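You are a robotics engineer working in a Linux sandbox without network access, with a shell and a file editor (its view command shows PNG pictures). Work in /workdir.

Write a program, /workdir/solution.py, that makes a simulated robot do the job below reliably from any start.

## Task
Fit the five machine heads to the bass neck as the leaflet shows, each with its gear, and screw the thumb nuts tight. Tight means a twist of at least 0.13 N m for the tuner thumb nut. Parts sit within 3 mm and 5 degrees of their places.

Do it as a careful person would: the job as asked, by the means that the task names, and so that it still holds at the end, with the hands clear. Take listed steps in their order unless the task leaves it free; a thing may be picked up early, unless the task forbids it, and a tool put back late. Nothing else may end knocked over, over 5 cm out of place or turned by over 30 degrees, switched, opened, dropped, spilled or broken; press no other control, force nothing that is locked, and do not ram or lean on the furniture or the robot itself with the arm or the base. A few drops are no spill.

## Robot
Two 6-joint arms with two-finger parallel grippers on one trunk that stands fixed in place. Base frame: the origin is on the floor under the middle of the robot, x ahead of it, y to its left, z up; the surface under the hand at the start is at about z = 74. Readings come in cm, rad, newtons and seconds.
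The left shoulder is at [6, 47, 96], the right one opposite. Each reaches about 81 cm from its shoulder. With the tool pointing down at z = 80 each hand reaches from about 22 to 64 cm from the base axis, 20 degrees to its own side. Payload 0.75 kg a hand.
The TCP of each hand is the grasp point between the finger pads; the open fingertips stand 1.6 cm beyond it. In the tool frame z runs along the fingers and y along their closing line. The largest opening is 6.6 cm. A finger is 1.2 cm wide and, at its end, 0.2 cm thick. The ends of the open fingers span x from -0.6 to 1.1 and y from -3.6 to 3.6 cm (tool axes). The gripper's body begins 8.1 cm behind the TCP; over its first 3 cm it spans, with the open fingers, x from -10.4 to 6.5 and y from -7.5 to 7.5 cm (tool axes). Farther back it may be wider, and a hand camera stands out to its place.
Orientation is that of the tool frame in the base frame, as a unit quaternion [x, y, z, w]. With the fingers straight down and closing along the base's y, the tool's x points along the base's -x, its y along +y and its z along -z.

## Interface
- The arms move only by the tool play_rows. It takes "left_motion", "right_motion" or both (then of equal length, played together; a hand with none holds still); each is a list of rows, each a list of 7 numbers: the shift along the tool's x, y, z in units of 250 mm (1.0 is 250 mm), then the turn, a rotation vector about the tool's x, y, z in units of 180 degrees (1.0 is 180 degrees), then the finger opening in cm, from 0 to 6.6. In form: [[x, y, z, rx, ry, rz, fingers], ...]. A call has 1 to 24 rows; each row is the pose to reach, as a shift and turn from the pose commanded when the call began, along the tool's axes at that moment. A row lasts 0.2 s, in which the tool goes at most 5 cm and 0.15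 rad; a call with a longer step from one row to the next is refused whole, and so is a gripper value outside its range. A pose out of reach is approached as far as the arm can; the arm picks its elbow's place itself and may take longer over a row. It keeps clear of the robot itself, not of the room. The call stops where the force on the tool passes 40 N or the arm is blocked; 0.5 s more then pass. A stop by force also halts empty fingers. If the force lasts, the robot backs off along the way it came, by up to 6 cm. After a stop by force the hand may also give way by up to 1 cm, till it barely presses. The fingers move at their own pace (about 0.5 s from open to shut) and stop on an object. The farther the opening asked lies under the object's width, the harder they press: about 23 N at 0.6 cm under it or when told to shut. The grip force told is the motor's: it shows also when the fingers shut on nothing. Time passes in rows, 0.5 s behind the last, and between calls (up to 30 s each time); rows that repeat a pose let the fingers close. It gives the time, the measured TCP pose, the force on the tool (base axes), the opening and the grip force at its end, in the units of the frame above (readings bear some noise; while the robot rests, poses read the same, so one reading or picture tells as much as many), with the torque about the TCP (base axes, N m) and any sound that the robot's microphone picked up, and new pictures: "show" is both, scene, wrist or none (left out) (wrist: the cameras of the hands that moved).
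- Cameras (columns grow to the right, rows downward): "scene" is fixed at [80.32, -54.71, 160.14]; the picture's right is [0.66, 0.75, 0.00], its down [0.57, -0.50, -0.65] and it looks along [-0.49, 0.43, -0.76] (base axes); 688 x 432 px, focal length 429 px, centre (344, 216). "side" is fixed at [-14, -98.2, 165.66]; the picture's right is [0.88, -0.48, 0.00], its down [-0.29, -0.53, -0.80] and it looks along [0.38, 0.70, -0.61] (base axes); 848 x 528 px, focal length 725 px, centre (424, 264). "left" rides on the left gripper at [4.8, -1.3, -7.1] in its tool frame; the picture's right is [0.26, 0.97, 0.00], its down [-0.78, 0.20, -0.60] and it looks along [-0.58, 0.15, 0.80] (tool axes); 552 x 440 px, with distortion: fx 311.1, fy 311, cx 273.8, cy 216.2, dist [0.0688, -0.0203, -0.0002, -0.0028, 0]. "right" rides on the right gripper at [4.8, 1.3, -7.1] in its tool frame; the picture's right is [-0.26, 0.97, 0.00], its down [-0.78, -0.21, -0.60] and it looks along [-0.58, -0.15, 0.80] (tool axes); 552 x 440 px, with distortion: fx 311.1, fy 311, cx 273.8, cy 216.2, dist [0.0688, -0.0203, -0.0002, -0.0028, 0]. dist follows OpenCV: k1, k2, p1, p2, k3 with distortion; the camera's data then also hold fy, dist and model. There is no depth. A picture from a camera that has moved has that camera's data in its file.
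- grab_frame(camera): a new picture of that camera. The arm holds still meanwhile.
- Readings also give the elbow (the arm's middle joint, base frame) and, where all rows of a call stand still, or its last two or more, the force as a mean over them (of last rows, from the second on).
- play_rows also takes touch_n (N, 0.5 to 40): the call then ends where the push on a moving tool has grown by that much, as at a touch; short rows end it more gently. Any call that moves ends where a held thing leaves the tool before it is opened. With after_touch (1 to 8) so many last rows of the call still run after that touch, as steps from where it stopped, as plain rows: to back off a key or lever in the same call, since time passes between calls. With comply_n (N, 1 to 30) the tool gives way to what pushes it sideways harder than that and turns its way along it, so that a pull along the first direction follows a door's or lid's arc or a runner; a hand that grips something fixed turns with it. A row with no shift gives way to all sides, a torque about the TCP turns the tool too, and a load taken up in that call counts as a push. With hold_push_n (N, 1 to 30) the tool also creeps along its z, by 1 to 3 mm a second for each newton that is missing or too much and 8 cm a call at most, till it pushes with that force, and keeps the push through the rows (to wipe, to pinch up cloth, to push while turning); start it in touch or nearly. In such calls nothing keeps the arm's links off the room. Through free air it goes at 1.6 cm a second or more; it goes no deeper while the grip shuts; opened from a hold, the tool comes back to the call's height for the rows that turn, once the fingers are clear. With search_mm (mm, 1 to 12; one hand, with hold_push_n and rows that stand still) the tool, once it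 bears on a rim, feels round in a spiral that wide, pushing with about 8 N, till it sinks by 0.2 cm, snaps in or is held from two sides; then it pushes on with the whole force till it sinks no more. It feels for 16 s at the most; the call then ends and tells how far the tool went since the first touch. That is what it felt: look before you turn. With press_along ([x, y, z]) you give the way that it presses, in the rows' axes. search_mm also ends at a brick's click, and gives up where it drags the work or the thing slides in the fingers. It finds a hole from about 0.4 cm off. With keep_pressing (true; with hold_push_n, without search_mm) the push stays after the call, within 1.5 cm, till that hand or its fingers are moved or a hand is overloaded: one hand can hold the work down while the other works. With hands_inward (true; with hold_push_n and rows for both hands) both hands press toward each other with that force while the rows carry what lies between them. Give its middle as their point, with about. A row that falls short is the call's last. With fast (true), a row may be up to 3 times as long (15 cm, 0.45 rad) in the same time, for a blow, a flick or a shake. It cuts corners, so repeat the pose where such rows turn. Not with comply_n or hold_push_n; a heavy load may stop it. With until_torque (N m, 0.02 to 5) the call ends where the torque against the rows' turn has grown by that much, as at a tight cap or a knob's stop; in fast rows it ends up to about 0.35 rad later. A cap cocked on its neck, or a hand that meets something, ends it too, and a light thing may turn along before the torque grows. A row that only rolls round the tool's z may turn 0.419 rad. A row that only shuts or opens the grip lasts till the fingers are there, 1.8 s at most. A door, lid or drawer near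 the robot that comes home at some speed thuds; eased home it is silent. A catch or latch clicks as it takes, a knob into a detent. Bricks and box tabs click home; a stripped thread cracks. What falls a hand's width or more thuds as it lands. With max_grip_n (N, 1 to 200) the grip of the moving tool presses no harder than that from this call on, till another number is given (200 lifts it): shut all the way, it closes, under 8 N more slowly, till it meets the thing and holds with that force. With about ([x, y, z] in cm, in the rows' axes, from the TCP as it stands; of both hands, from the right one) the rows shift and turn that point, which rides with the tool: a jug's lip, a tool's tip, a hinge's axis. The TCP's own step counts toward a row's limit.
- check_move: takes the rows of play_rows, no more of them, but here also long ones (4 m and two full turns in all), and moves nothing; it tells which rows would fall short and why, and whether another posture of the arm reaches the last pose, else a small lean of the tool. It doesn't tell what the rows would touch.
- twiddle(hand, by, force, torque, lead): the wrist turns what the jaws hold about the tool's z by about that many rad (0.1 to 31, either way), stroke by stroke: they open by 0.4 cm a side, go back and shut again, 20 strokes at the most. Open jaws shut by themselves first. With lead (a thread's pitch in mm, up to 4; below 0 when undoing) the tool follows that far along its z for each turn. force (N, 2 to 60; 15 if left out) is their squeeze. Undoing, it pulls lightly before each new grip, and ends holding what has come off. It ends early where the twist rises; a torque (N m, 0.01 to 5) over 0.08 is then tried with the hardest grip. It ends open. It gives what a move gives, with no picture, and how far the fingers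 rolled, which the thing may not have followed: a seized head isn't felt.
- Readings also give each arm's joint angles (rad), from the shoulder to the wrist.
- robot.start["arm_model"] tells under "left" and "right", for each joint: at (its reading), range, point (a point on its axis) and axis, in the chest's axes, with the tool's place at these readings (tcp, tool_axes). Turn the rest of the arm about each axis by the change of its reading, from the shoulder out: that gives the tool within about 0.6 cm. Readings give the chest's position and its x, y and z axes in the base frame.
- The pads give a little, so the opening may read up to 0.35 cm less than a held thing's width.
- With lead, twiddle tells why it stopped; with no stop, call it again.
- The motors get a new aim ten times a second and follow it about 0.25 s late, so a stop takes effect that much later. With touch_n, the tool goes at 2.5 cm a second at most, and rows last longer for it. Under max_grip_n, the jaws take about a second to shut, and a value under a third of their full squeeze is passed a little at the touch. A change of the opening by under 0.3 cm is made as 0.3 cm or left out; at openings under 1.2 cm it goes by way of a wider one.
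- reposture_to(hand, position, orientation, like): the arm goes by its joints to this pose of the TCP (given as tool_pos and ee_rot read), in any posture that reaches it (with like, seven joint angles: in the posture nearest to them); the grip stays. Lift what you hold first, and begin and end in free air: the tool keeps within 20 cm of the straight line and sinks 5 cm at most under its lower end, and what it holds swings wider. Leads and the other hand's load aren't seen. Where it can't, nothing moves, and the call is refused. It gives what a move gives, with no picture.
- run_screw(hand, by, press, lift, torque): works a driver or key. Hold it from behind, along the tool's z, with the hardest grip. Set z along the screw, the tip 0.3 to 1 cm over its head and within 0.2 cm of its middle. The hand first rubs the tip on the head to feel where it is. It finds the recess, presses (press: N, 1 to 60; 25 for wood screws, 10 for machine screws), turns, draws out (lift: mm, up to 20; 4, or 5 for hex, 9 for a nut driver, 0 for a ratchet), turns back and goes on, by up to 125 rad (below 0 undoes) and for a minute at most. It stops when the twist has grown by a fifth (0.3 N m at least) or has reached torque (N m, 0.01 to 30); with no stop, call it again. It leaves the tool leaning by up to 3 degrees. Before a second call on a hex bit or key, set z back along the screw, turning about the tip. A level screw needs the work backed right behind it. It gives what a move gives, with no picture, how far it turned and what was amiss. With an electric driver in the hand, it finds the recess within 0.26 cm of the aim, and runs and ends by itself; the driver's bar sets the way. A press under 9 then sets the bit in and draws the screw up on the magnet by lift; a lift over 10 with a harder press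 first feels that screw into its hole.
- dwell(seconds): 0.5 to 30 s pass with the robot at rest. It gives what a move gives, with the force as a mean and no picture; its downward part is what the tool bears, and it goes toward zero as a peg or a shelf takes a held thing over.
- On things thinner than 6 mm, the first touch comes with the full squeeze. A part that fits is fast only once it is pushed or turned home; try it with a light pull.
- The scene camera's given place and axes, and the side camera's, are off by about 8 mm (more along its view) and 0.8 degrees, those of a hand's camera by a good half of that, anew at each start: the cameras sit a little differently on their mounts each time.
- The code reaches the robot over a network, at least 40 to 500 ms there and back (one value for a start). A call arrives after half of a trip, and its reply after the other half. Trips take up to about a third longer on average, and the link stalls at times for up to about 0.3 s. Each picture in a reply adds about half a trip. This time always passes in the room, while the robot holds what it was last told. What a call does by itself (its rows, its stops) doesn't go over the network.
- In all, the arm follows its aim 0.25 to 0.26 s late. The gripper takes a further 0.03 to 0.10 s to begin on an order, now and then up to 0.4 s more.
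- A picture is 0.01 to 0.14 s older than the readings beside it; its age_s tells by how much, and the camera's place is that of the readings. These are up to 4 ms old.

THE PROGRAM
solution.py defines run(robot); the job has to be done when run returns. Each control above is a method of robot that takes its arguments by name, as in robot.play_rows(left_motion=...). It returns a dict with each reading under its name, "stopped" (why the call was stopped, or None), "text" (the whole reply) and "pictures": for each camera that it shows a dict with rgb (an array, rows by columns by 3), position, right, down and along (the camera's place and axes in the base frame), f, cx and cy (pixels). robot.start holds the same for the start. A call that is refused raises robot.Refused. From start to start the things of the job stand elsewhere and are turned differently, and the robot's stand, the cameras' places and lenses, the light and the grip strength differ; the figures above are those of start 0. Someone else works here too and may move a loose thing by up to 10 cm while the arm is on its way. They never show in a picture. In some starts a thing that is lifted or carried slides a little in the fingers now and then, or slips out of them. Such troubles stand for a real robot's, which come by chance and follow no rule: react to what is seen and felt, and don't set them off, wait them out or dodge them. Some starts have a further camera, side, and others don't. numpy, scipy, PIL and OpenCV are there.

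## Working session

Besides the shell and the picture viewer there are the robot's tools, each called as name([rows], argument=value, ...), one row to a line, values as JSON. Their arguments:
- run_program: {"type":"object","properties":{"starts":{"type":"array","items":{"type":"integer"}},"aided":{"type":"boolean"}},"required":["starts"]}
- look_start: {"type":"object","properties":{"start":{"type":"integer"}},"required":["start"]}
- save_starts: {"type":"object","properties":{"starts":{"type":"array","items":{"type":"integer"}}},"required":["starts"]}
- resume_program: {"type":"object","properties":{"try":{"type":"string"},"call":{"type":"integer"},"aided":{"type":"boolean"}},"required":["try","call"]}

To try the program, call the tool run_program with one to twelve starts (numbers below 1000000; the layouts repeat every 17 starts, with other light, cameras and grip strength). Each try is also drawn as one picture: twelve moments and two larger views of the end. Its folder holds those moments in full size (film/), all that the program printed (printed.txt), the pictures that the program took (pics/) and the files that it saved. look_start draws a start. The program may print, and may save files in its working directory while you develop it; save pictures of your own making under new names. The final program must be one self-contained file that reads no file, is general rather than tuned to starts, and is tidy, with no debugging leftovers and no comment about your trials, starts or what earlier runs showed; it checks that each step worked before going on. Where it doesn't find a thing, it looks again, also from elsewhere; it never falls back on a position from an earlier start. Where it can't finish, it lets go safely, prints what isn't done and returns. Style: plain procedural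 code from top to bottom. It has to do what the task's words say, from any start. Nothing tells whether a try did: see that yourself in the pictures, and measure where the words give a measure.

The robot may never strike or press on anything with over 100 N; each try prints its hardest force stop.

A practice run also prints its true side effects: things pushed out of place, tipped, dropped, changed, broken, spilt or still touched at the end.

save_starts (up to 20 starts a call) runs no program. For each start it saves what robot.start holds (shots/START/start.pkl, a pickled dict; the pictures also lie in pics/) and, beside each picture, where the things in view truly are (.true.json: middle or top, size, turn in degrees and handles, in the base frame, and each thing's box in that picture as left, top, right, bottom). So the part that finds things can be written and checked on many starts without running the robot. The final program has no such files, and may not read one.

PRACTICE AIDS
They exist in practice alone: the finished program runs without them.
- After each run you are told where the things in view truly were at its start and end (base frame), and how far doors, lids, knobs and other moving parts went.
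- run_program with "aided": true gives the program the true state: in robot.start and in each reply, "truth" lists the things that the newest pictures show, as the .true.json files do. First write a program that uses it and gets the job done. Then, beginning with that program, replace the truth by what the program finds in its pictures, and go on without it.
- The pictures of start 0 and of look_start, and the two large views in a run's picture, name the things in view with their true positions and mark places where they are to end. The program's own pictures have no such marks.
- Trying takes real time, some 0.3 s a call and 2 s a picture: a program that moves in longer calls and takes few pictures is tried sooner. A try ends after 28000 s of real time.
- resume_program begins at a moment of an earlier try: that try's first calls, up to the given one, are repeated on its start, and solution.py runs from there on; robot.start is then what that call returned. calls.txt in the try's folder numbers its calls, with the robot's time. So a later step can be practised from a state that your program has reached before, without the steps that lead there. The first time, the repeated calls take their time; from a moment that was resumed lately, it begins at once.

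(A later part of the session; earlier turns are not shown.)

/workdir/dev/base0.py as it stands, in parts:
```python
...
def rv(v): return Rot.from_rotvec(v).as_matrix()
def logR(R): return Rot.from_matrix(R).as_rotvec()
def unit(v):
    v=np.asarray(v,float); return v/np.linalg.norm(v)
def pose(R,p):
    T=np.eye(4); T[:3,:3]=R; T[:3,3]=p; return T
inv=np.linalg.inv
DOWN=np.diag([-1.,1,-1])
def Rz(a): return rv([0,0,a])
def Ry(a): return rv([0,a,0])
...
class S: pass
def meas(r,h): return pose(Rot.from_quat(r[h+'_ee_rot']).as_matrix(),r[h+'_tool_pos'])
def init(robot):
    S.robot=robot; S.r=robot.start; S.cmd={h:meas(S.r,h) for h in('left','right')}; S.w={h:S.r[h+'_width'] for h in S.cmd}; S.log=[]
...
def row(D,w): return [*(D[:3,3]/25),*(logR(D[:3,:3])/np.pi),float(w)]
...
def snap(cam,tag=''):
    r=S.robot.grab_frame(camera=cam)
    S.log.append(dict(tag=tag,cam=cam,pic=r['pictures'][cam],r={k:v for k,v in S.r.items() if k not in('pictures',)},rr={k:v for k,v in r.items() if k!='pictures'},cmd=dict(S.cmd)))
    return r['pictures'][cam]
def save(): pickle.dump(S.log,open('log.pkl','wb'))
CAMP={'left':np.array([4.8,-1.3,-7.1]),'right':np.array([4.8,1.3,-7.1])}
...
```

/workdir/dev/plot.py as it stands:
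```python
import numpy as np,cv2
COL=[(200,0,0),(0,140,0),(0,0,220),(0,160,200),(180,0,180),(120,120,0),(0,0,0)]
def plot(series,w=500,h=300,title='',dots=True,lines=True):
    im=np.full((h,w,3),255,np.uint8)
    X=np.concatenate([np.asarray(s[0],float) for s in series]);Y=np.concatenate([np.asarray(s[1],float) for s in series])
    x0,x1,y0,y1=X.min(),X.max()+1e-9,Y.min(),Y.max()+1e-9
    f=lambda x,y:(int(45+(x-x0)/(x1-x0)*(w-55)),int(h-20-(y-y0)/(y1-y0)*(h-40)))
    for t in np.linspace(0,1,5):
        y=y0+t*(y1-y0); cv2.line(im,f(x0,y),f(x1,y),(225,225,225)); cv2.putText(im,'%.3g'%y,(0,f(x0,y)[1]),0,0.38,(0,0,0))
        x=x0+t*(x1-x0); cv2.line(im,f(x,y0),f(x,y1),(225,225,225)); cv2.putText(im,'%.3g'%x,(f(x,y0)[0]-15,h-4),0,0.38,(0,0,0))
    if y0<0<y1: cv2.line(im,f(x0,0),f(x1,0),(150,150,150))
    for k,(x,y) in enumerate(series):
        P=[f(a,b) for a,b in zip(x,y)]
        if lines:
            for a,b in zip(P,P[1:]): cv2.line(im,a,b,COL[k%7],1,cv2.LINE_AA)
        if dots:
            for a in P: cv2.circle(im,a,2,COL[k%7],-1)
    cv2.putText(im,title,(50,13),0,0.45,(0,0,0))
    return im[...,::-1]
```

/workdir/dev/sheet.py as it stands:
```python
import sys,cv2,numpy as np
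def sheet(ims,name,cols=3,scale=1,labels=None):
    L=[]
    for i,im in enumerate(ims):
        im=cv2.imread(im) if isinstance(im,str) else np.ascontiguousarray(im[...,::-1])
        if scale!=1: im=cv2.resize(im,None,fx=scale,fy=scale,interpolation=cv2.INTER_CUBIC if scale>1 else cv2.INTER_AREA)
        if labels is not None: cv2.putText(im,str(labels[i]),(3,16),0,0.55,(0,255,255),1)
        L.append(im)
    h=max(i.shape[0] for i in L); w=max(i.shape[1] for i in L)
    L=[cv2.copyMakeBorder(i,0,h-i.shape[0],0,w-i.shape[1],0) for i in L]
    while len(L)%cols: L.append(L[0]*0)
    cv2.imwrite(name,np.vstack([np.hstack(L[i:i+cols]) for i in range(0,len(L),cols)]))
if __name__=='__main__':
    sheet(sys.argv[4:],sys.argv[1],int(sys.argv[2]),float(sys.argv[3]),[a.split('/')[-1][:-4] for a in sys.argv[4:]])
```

View /workdir/v/a.png

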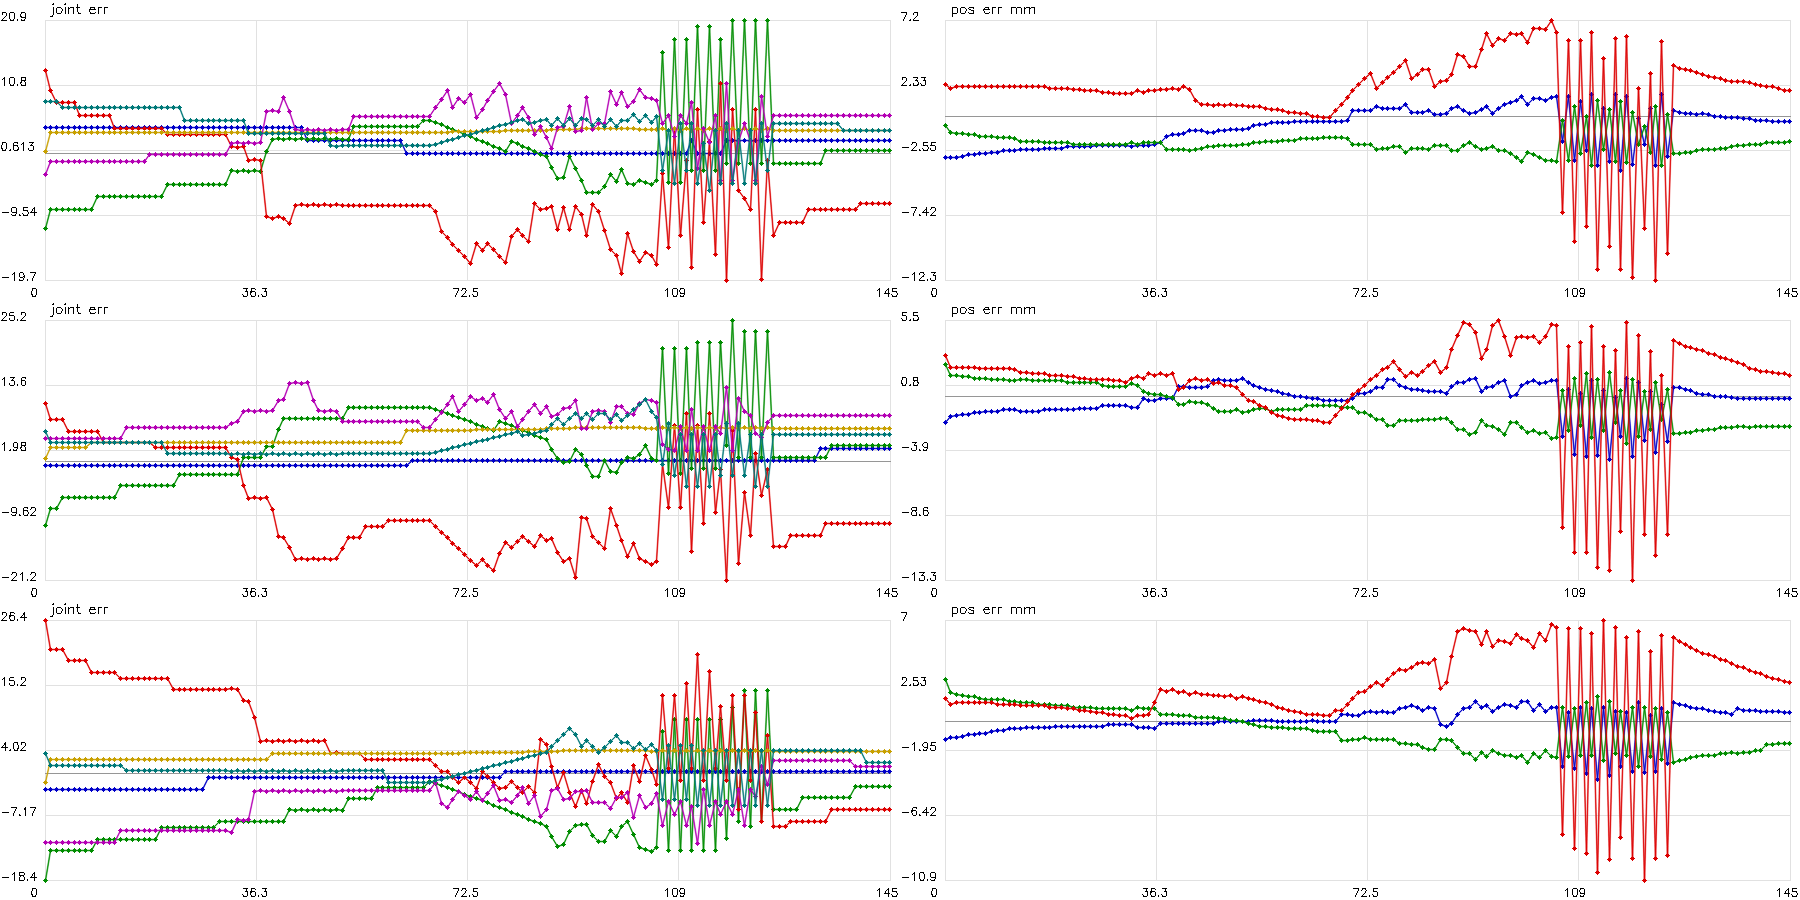

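```bash
cd /workdir; cat > dev/kin1.py <<'EOF'
SIDE={'left':-1,'right':1}
L1,L2,L3,BEND=30.594,30.0,20.0,0.1974
QLO=np.array([-3.05,-1.81,0.035,-3.05,-1.83,-3.05]); QHI=np.array([3.05,1.2217,3.1,3.05,2.199,3.05])
def shoulder(h): return np.array([6,-47*SIDE[h],96.])
def FK(h,q):
    s=SIDE[h]; A=Rz(s*q[0]); e=shoulder(h)+A@Ry(q[1]+BEND)@[0,0,L1]
    B=A@Ry(q[1]+q[2]); w=e+B@[0,0,L2]; R=B@Rz(s*q[3])@Ry(q[4])@Rz(s*q[5])
    return pose(R,w+R[:,2]*L3)
def IK(h,T):
    s=SIDE[h]; w=T[:3,3]-T[:3,2]*L3-shoulder(h); r=np.hypot(w[0],w[1]); d=np.linalg.norm(w)
    if d>L1+L2: return None
    q1=np.arctan2(w[1],w[0]); el=np.arctan2(r,w[2])
    a=np.arccos((L1*L1+d*d-L2*L2)/(2*L1*d)); b=np.arccos((L2*L2+d*d-L1*L1)/(2*L2*d))
    q2=el-a-BEND; q3=el+b-q2
    M=(Rz(q1)@Ry(q2+q3)).T@T[:3,:3]
    q=np.array([s*q1,q2,q3,s*np.arctan2(M[1,2],M[0,2]),np.arccos(np.clip(M[2,2],-1,1)),s*np.arctan2(M[2,1],-M[2,0])])
    return q if (q>QLO).all() and (q<QHI).all() else None
def joints(r,h): return np.array(r[h+'_joint angles'])[[0,1,3,4,5,6]]
def play(h,path,w=None,**kw):
    w=min(6.6,S.w[h]) if w is None else w
    for i in range(0,len(path),24):
        seg=path[i:i+24]; D=[inv(S.cmd[h])@P for P in seg]
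        k=next((j for j,d in enumerate(D) if np.linalg.norm(logR(d[:3,:3]))>2.6),None)
        if k: play(h,seg[:k],w,**kw); play(h,seg[k:],w,**kw); continue
        S.r=S.robot.play_rows(**{h+'_motion':[row(d,w) for d in D]},**kw); S.cmd[h]=seg[-1]
        if S.r['stopped']: print('stopped',S.r['stopped']); S.cmd[h]=meas(S.r,h); break
    S.w[h]=w
def jpath(h,q0,q1,zmin=None):
    n=1
    while True:
        P=[FK(h,q0+(q1-q0)*k/n) for k in range(n+1)]
        if all(np.linalg.norm(a[:3,3]-b[:3,3])<4 and np.linalg.norm(logR(a[:3,:3].T@b[:3,:3]))<0.14 for a,b in zip(P,P[1:])): return P[1:]
        n+=1+n//4
EOF
cat dev/base0.py dev/kin1.py > solution.py; cat >> solution.py <<'EOF'
def run(robot):
    init(robot)
    for h in SIDE: print((IK(h,meas(S.r,h))-joints(S.r,h)).round(4))
    g=np.array([t['centre'] for t in robot.start['truth'] if t['name']=='tuner gear'])
    B=np.array([g[:,0].mean()+6.2,g[:,1].max()+3.5,0]); print(B)
    rng=np.random.default_rng(int(B[0]*7-B[1]+100))
    park={h:pose(DOWN,[28,-40*SIDE[h],100]) for h in SIDE}
    def ok(T):
        P=np.array([[x,y,z] for x,y,z in [(0,3.6,1.6),(0,-3.6,1.6)]+[(x,y,z) for x in(-10.4,6.5) for y in(-7.5,7.5) for z in (-8.1,-12)]])@T[:3,:3].T+T[:3,3]
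        return P[:,2].min()>82.5 and (P[:,0]-B[0]-14-(P[:,2]-74)*0.4).max()<0 and P[:,0].min()>20
    def goto(h,T,w=None):
        play(h,jpath(h,IK(h,S.cmd[h]),IK(h,T)),w)
    for h in SIDE: goto(h,park[h])
    for h in SIDE:
        tg=[B+[3.7,17.5,79]]*3+([B+[12,41,77],B+[-3,46,77]] if h=='left' else [B+[-6.2,-10,77]])
        n=0
        while n<36:
            t=tg[n%len(tg)]+rng.normal(0,1.5,3)*[1,1,0]
            R=rv(np.r_[rng.uniform(-0.8,0.8,2),0])@Rz(rng.uniform(-np.pi,np.pi))@DOWN
            a=R@unit(-CAMP[h])
            T=pose(R,t-R@CAMP[h]-a*rng.uniform(14,28)); q=IK(h,T)
            if q is None or a[2]>-0.7 or q[4]<0.3 or abs(q[5])>2.8 or q[1]>1.15 or q[4]>2.05 or not ok(T): continue
            P=jpath(h,IK(h,S.cmd[h]),q)
            if not all(ok(p) for p in P):
                if rng.random()<0.02: goto(h,pose(DOWN,[32,-15*SIDE[h],100]))
                continue
            play(h,P); snap(h,'cal'); n+=1
        goto(h,pose(DOWN,[32,-15*SIDE[h],100]))
        goto(h,pose(DOWN@Ry(0.5),B+[-5,14 if h=='left' else -10,88]))
        for w in (6.6,5,4,3,2,1.3,0):
            play(h,[S.cmd[h]]*3,w); snap(h,'finger')
        play(h,[S.cmd[h]]*3,6.6)
        goto(h,pose(DOWN,[32,-15*SIDE[h],100])); goto(h,park[h])
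    S.log.append(dict(tag='B',B=B))
    save()
EOF
```

```text
(no output)
```

run_program(starts=[0,3,13], aided=true)

```text
start 0: the program crashed; ended at 207 s after 101 calls; force stops 0; side effects: none; picture: runs/007_start0/film.png
truly, at the start (base frame, cm): machine head middle [43.2, 39.9, 75.2], turned 135.0 degrees; tuner gear middle [36.9, -21.0, 76.4], turned -90.0 degrees; machine head middle [50.1, 26.8, 76.5], turned 110.0 degrees; tuner gear middle [36.9, -26.6, 76.4], turned -90.0 degrees; machine head middle [34.9, 2.4, 76.5], turned -120.0 degrees; tuner gear middle [36.9, -32.2, 76.4], turned -90.0 degrees; machine head middle [34.3, 33.2, 75.6], turned -36.0 degrees; tuner gear middle [36.9, -37.8, 76.4], turned -90.0 degrees; machine head middle [37.0, 16.7, 76.5], turned 176.0 degrees; tuner gear middle [36.9, -43.4, 76.4], turned -90.0 degrees; tuner thumb nut middle [36.4, -9.4, 75.8], turned -165.0 degrees; tuner thumb nut middle [53.8, -21.8, 75.8], turned 47.0 degrees; tuner thumb nut middle [29.3, -8.7, 75.8], turned 109.0 degrees; tuner thumb nut middle [43.0, -35.1, 75.8], turned -118.0 degrees; tuner thumb nut middle [43.1, -48.1, 75.8], turned -50.0 degrees; neck work board middle [43.1, -17.5, 76.3], turned -90.0 degrees
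truly, at the end (base frame, cm): machine head middle [43.2, 39.9, 75.2], turned 135.0 degrees; tuner gear middle [36.9, -21.0, 76.4], turned -90.0 degrees; machine head middle [50.1, 26.8, 76.5], turned 110.0 degrees; tuner gear middle [36.9, -26.6, 76.4], turned -90.0 degrees; machine head middle [34.9, 2.4, 76.5], turned -120.0 degrees; tuner gear middle [36.9, -32.2, 76.4], turned -90.0 degrees; machine head middle [34.3, 33.2, 75.6], turned -36.0 degrees; tuner gear middle [36.9, -37.8, 76.4], turned -90.0 degrees; machine head middle [37.0, 16.7, 76.5], turned 176.0 degrees; tuner gear middle [36.9, -43.4, 76.4], turned -90.0 degrees; tuner thumb nut middle [36.4, -9.4, 75.8], turned -165.0 degrees; tuner thumb nut middle [53.8, -21.8, 75.8], turned 47.0 degrees; tuner thumb nut middle [29.3, -8.7, 75.8], turned 109.0 degrees; tuner thumb nut middle [43.0, -35.1, 75.8], turned -118.0 degrees; tuner thumb nut middle [43.1, -48.1, 75.8], turned -50.0 degrees; bass neck middle [46.8, -30.9, 77.9], turned -90.0 degrees
[-0.0004 -0.0013  0.0025  0.0004  0.0002  0.0016]
[-0.001  -0.0018  0.0001  0.0012  0.0002 -0.0021]
[ 43.1 -17.5   0. ]
Traceback (most recent call last):
  File "solution.py", line 110, in run
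    goto(h,pose(DOWN@Ry(0.5),B+[-5,14 if h=='left' else -10,88]))
    ~~~~^^^^^^^^^^^^^^^^^^^^^^^^^^^^^^^^^^^^^^^^^^^^^^^^^^^^^^^^^
  File "solution.py", line 93, in goto
    play(h,jpath(h,IK(h,S.cmd[h]),IK(h,T)),w)
           ~~~~~^^^^^^^^^^^^^^^^^^^^^^^^^^
  File "solution.py", line 79, in jpath
    P=[FK(h,q0+(q1-q0)*k/n) for k in range(n+1)]
                ~~^~~
TypeError: unsupported operand type(s) for -: 'NoneType' and 'float'

start 3: the program crashed; ended at 236 s after 113 calls; force stops 0; side effects: none; picture: runs/007_start3/film.png
truly, at the start (base frame, cm): machine head middle [60.0, 33.4, 75.1], turned -103.0 degrees; tuner gear middle [41.9, -26.0, 76.4], turned -90.0 degrees; machine head middle [57.4, 18.2, 77.9], turned -90.0 degrees; tuner gear middle [41.9, -31.6, 76.4], turned -90.0 degrees; machine head middle [57.4, 11.0, 77.9], turned -90.0 degrees; tuner gear middle [41.9, -37.2, 76.4], turned -90.0 degrees; machine head middle [39.3, 35.9, 75.2], turned 49.0 degrees; tuner gear middle [41.9, -42.8, 76.4], turned -90.0 degrees; machine head middle [35.9, -10.2, 76.5], turned -151.0 degrees; tuner gear middle [41.9, -48.4, 76.4], turned -90.0 degrees; tuner thumb nut middle [59.7, -29.1, 75.8], turned -138.0 degrees; tuner thumb nut middle [47.6, -28.2, 75.8], turned 107.0 degrees; tuner thumb nut middle [42.2, -17.8, 75.8], turned -64.0 degrees; tuner thumb nut middle [35.7, -45.7, 75.8], turned 98.0 degrees; tuner thumb nut middle [29.5, -39.0, 74.5], turned 41.0 degrees; neck work board middle [48.1, -22.5, 76.3], turned -90.0 degrees
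truly, at the end (base frame, cm): machine head middle [60.0, 33.4, 75.1], turned -103.0 degrees; tuner gear middle [41.9, -26.0, 76.4], turned -90.0 degrees; machine head middle [57.4, 18.2, 77.9], turned -90.0 degrees; tuner gear middle [41.9, -31.6, 76.4], turned -90.0 degrees; machine head middle [57.4, 11.0, 77.9], turned -90.0 degrees; tuner gear middle [41.9, -37.2, 76.4], turned -90.0 degrees; machine head middle [39.3, 35.9, 75.2], turned 49.0 degrees; tuner gear middle [41.9, -42.8, 76.4], turned -90.0 degrees; machine head middle [35.9, -10.2, 76.5], turned -151.0 degrees; tuner gear middle [41.9, -48.4, 76.4], turned -90.0 degrees; tuner thumb nut middle [59.7, -29.1, 75.8], turned -138.0 degrees; tuner thumb nut middle [47.6, -28.2, 75.8], turned 107.0 degrees; tuner thumb nut middle [42.2, -17.8, 75.8], turned -64.0 degrees; tuner thumb nut middle [35.7, -45.7, 75.8], turned 98.0 degrees; tuner thumb nut middle [29.5, -39.0, 74.5], turned 41.0 degrees; bass neck middle [51.8, -35.9, 77.9], turned -90.0 degrees
[ 0.0003 -0.0027  0.0035 -0.0004 -0.0029 -0.0008]
[-0.0003 -0.0017  0.0016  0.0008 -0.0003  0.0007]
[ 48.1 -22.5   0. ]
Traceback (most recent call last):
  File "solution.py", line 110, in run
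    goto(h,pose(DOWN@Ry(0.5),B+[-5,14 if h=='left' else -10,88]))
    ~~~~^^^^^^^^^^^^^^^^^^^^^^^^^^^^^^^^^^^^^^^^^^^^^^^^^^^^^^^^^
  File "solution.py", line 93, in goto
    play(h,jpath(h,IK(h,S.cmd[h]),IK(h,T)),w)
           ~~~~~^^^^^^^^^^^^^^^^^^^^^^^^^^
  File "solution.py", line 79, in jpath
    P=[FK(h,q0+(q1-q0)*k/n) for k in range(n+1)]
                ~~^~~
TypeError: unsupported operand type(s) for -: 'NoneType' and 'float'

start 13: the program ran to its end; ended at 488 s after 238 calls; force stops 0; side effects: none; picture: runs/007_start13/film.png
truly, at the start (base frame, cm): machine head middle [58.4, 49.4, 75.5], turned -7.0 degrees; tuner gear middle [36.9, -6.0, 76.4], turned -90.0 degrees; machine head middle [44.8, 42.6, 76.3], turned 160.0 degrees; tuner gear middle [36.9, -11.6, 76.4], turned -90.0 degrees; machine head middle [52.2, 28.9, 77.6], turned 94.0 degrees; tuner gear middle [36.9, -17.2, 76.4], turned -90.0 degrees; machine head middle [43.8, 54.3, 75.2], turned 22.0 degrees; tuner gear middle [36.9, -22.8, 76.4], turned -90.0 degrees; machine head middle [34.4, 27.8, 76.5], turned 58.0 degrees; tuner gear middle [36.9, -28.4, 76.4], turned -90.0 degrees; tuner thumb nut middle [56.0, -7.9, 75.8], turned 78.0 degrees; tuner thumb nut middle [31.6, 2.8, 75.8], turned -145.0 degrees; tuner thumb nut middle [27.3, -19.5, 75.8], turned -148.0 degrees; tuner thumb nut middle [53.8, -0.9, 75.8], turned 148.0 degrees; tuner thumb nut middle [27.9, -28.9, 75.8], turned -15.0 degrees; bass neck middle [46.8, -15.9, 77.9], turned -90.0 degrees
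truly, at the end (base frame, cm): machine head middle [58.4, 49.4, 75.5], turned -7.0 degrees; tuner gear middle [36.9, -6.0, 76.4], turned -90.0 degrees; machine head middle [44.8, 42.6, 76.3], turned 160.0 degrees; tuner gear middle [36.9, -11.6, 76.4], turned -90.0 degrees; machine head middle [52.2, 28.9, 77.6], turned 94.0 degrees; tuner gear middle [36.9, -17.2, 76.4], turned -90.0 degrees; machine head middle [43.8, 54.3, 75.2], turned 22.0 degrees; tuner gear middle [36.9, -22.8, 76.4], turned -90.0 degrees; machine head middle [34.4, 27.8, 76.5], turned 58.0 degrees; tuner gear middle [36.9, -28.4, 76.4], turned -90.0 degrees; tuner thumb nut middle [56.0, -7.9, 75.8], turned 78.0 degrees; tuner thumb nut middle [31.6, 2.8, 75.8], turned -145.0 degrees; tuner thumb nut middle [27.3, -19.5, 75.8], turned -148.0 degrees; tuner thumb nut middle [53.8, -0.9, 75.8], turned 148.0 degrees; tuner thumb nut middle [27.9, -28.9, 75.8], turned -15.0 degrees; bass neck middle [46.8, -15.9, 77.9], turned -90.0 degrees
[ 0.0001 -0.0024  0.0014  0.001   0.0014  0.0012]
[ 0.0011  0.0005 -0.0008 -0.0014  0.0025 -0.    ]
[43.1 -2.5  0. ]
```

```bash
cd /workdir; ls runs; head runs/007*/printed.txt; python3 -c "
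import sys,pickle; sys.path.insert(0,'dev')
from sheet import *
log=pickle.load(open('runs/007_start3/log.pkl','rb'))
L=[e['pic']['rgb'] for e in log if e['tag']=='cal']
sheet(L[:10]+L[36:46],'v/a.png',5,0.7,list(range(10))+list(range(36,46)))
L=[e['pic']['rgb'] for e in log if e['tag']=='finger']
sheet([L[i] for i in (0,3,6,7,10,13)],'v/b.png',3,1)
"
```

```text
002_start1
003_start0
004_start0
005_start0
006_start0
006_start1
006_start2
006_start3
007_start0
007_start13
007_start3
==> runs/007_start0/printed.txt <==
[-0.0004 -0.0013  0.0025  0.0004  0.0002  0.0016]
[-0.001  -0.0018  0.0001  0.0012  0.0002 -0.0021]
[ 43.1 -17.5   0. ]
Traceback (most recent call last):
  File "solution.py", line 110, in run
    goto(h,pose(DOWN@Ry(0.5),B+[-5,14 if h=='left' else -10,88]))

==> runs/007_start13/printed.txt <==
[ 0.0001 -0.0024  0.0014  0.001   0.0014  0.0012]
[ 0.0011  0.0005 -0.0008 -0.0014  0.0025 -0.    ]
[43.1 -2.5  0. ]

==> runs/007_start3/printed.txt <==
[ 0.0003 -0.0027  0.0035 -0.0004 -0.0029 -0.0008]
[-0.0003 -0.0017  0.0016  0.0008 -0.0003  0.0007]
[ 48.1 -22.5   0. ]
Traceback (most recent call last):
  File "solution.py", line 110, in run
    goto(h,pose(DOWN@Ry(0.5),B+[-5,14 if h=='left' else -10,88]))Traceback (most recent call last):
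  File "<string>", line 4, in <module>
    log=pickle.load(open('runs/007_start3/log.pkl','rb'))
                    ~~~~^^^^^^^^^^^^^^^^^^^^^^^^^^^^^^^^
FileNotFoundError: [Errno 2] No such file or directory: 'runs/007_start3/log.pkl'
```

View /workdir/v/a.png

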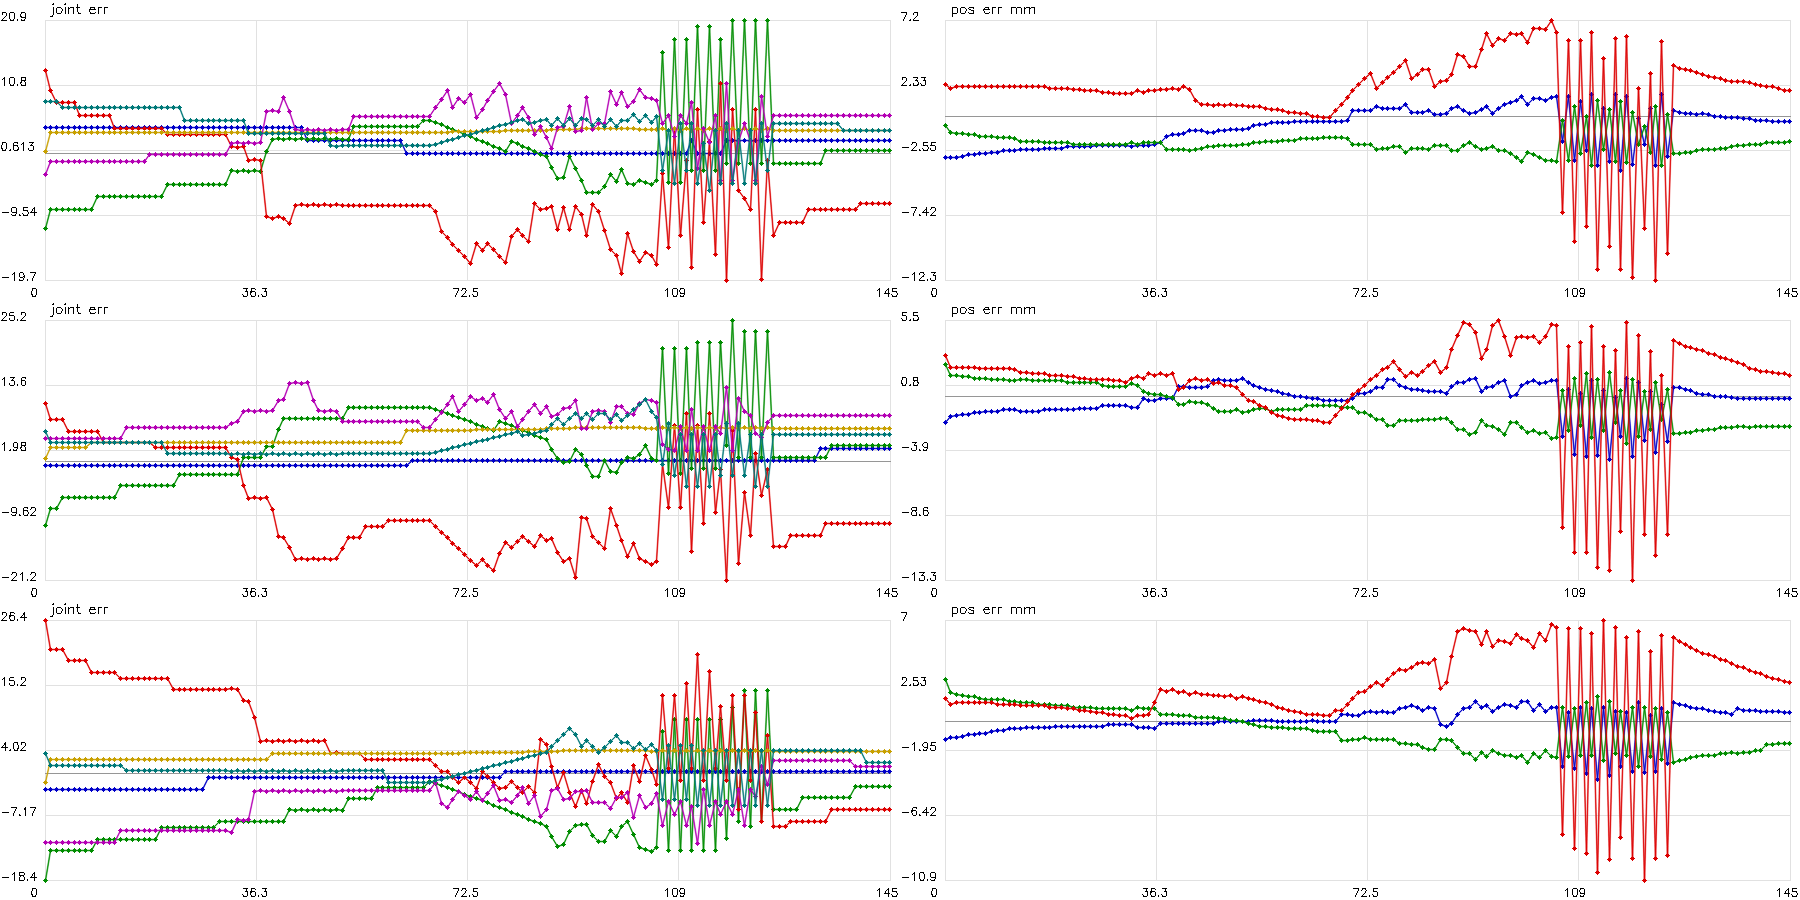

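View /workdir/v/b.png

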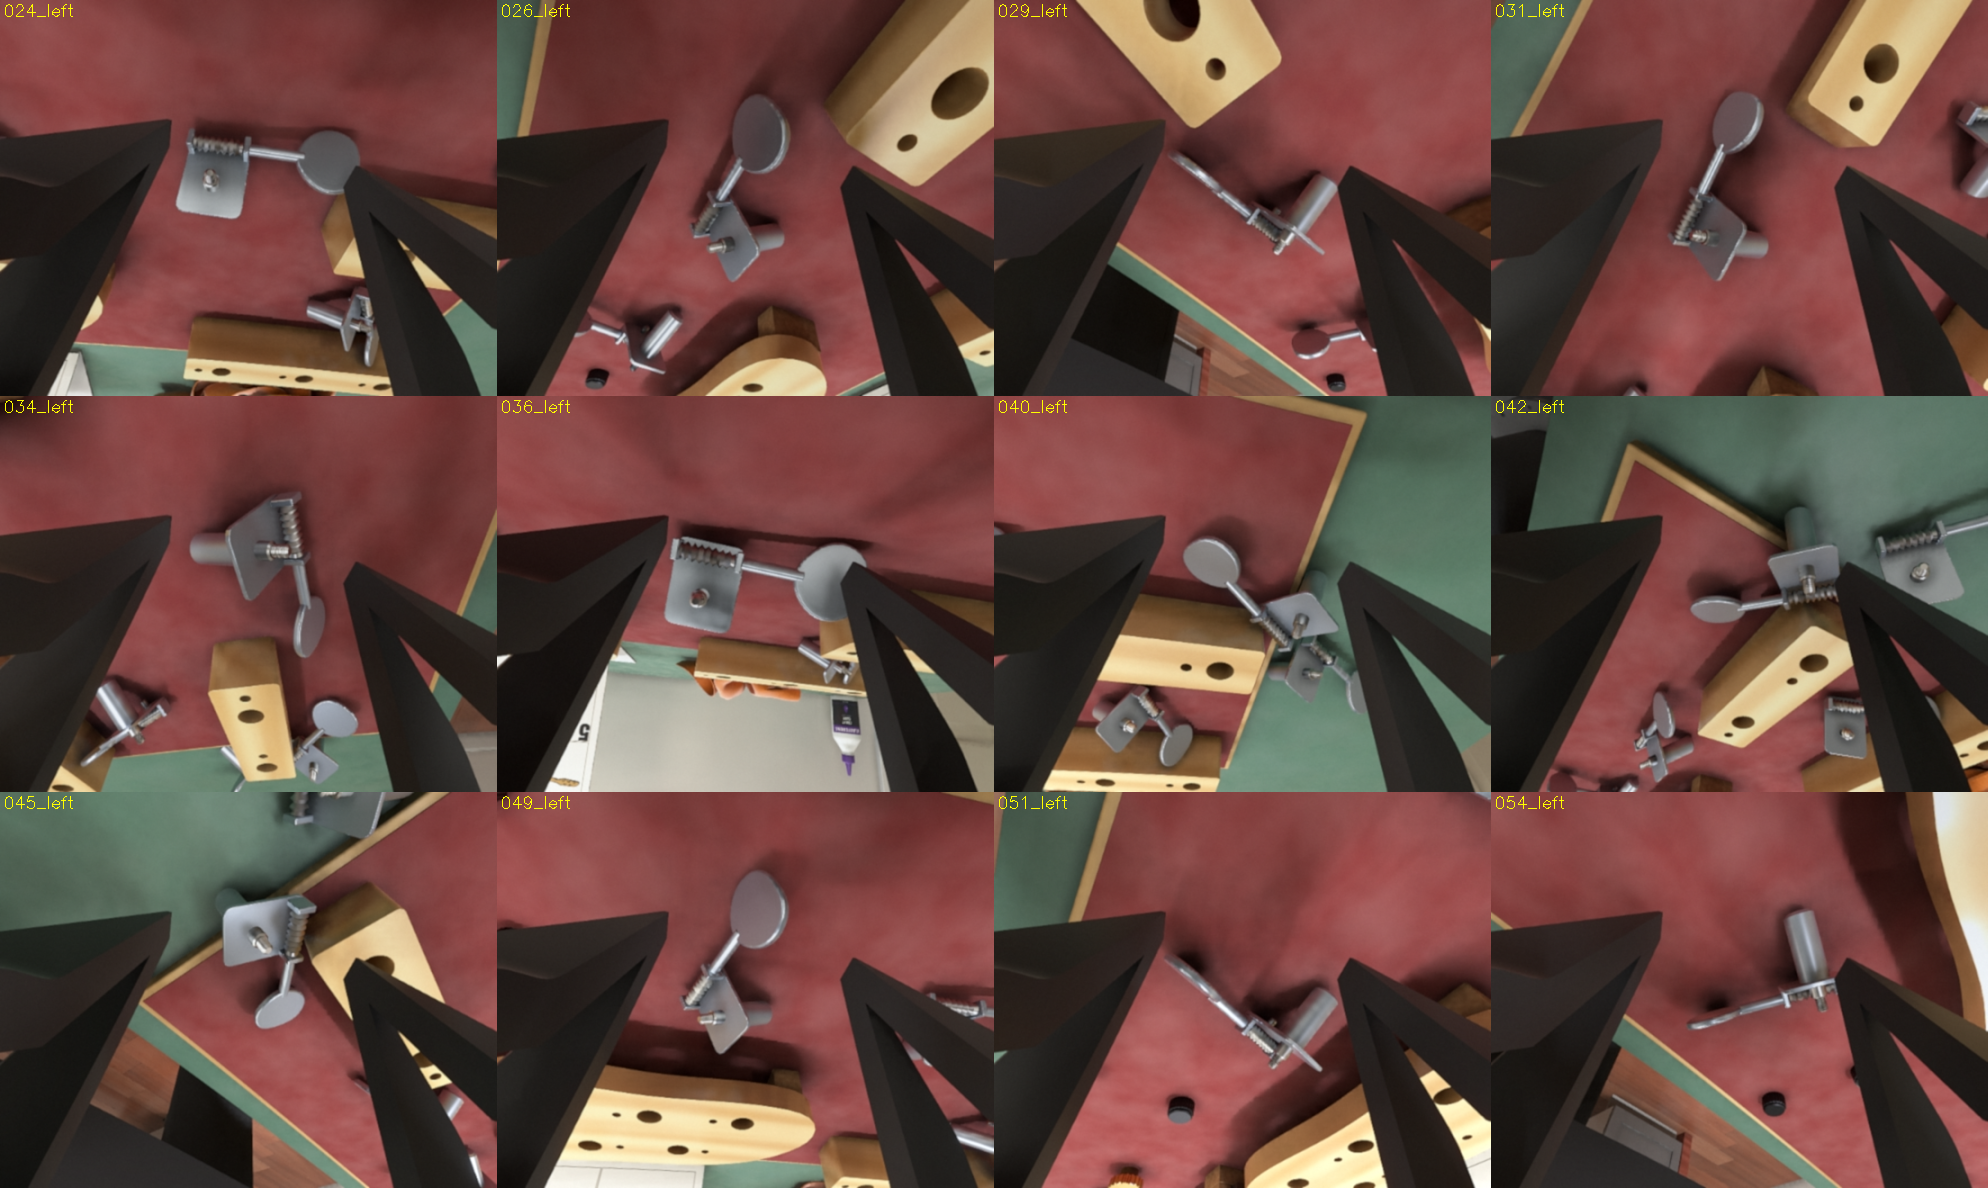

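```bash
cd /workdir; rm v/a.png v/b.png; python3 -c "
import sys,pickle; sys.path.insert(0,'dev')
from sheet import *
log=pickle.load(open('runs/007_start13/log.pkl','rb'))
L=[e['pic']['rgb'] for e in log if e['tag']=='cal']
F=[e['pic']['rgb'] for e in log if e['tag']=='finger']
print([e['r'][e['cam']+'_width'] for e in log if e['tag']=='finger'])
sheet(L[:5]+L[36:39]+[F[i] for i in (0,3,5,6)],'v/a.png',4,0.75,list(range(5))+list(range(36,39))+[0,3,5,6])
"
```

```text
[6.61, 5.0, 4.0, 3.01, 2.0, 1.3, 0.0, 6.61, 5.0, 4.0, 3.01, 2.0, 1.3, 0.0]
```

View /workdir/v/a.png

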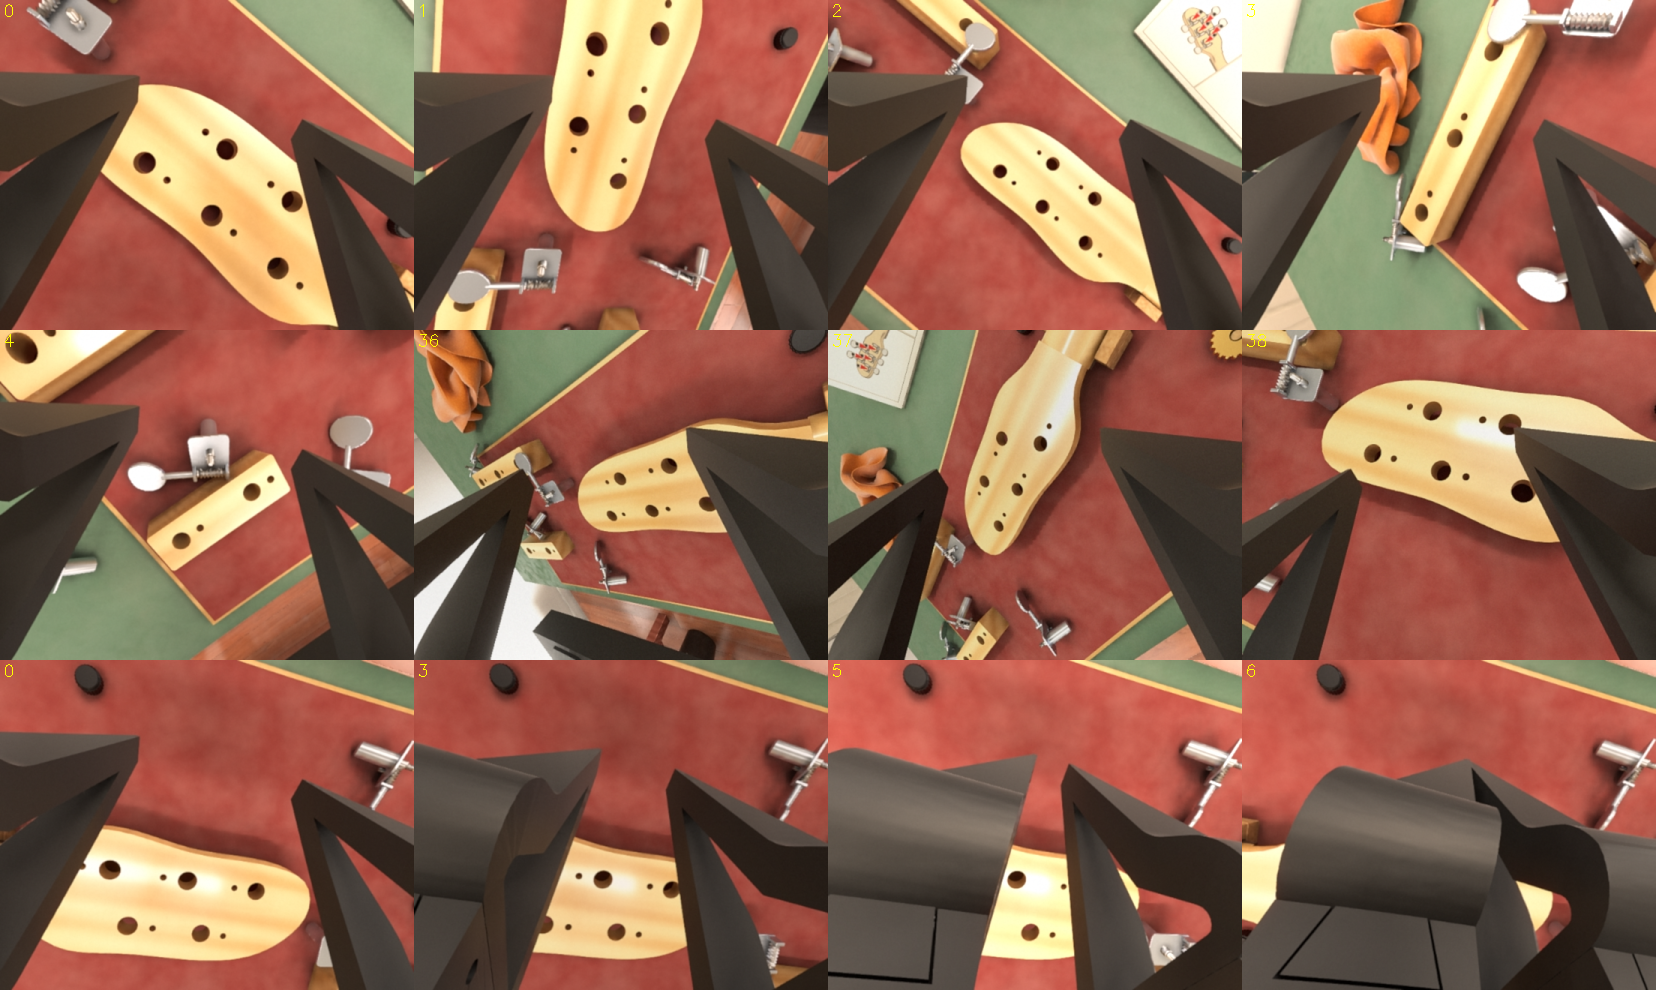

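```bash
cd /workdir; cat > dev/vis0.py <<'EOF'
import sys; sys.path.insert(0,'/workdir/dev')
exec(open('/workdir/dev/base0.py').read()); exec(open('/workdir/dev/kin1.py').read())
from sheet import sheet
from plot import plot
from scipy.optimize import least_squares
np.set_printoptions(suppress=True,precision=3,linewidth=200)
def campose(p):
    return pose(Rot.from_matrix(np.c_[p['right'],p['down'],p['along']]).as_matrix(),p['position'])
def proj(p,X):
    x=X[...,0]/X[...,2]; y=X[...,1]/X[...,2]
    k1,k2,p1,p2,k3=p.get('dist',np.zeros(5)); r=x*x+y*y; g=1+k1*r+k2*r*r
    return np.stack([p['f']*(x*g+2*p1*x*y+p2*(r+2*x*x))+p['cx'],p.get('fy',p['f'])*(y*g+p1*(r+2*y*y)+2*p2*x*y)+p['cy']],-1)
def Kmat(p): return np.array([[p['f'],0,p['cx']],[0,p.get('fy',p['f']),p['cy']],[0,0,1]])
def rays(p,uv):
    n=cv2.undistortPoints(np.asarray(uv,float).reshape(-1,1,2),Kmat(p),np.asarray(p.get('dist',np.zeros(5)),float)).reshape(-1,2)
    return np.c_[n,np.ones(len(n))]
def ap(T,X): return np.asarray(X)@T[:3,:3].T+T[:3,3]
def onplane(p,C,uv,z):
    d=rays(p,uv)@C[:3,:3].T
    return C[:3,3]+d*((z-C[2,3])/d[:,2])[:,None]
def holes(p):
    im=cv2.GaussianBlur(p['rgb'].astype(np.float32),(0,0),0.6); g=im[...,1]
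    bg=cv2.morphologyEx(g,cv2.MORPH_CLOSE,cv2.getStructuringElement(cv2.MORPH_ELLIPSE,(51,51)))
    m=((g<0.72*bg)&(bg>120)).astype(np.uint8)
    out=[]
    for c in cv2.findContours(m,cv2.RETR_LIST,cv2.CHAIN_APPROX_NONE)[0]:
        if len(c)<8: continue
        (x,y),(a,b),an=cv2.fitEllipse(c)
        if max(a,b)>55 or min(a,b)<0.35*max(a,b) or abs(cv2.contourArea(c)/(np.pi*a*b/4)-1)>0.08: continue
        out.append((x,y,max(a,b)/2+0.5))
    return np.array(out).reshape(-1,3)
EOF
python3 -c "
exec(open('dev/vis0.py').read())
log=pickle.load(open('runs/007_start13/log.pkl','rb')); B=log[-1]['B']
S_=[]
for h in ('left','right'):
  P=[]
  for e in log:
    if e['tag']!='cal' or e['cam']!=h: continue
    p=e['pic']; H=holes(p)
    if len(H): 
        X=onplane(p,campose(p),H[:,:2],79.1)-B; P+=list(X)
  P=np.array(P); P=P[(abs(P[:,0]-3)<18)&(P[:,1]>-25)&(P[:,1]<56)]
  S_.append((P[:,1],P[:,0]))
  print((inv(meas(e['r'],h))@campose(p)) if 'r' in e else '')
sheet([plot(S_,1600,700,lines=False)],'v/a.png',1)
"
```

```text
(no output)
```

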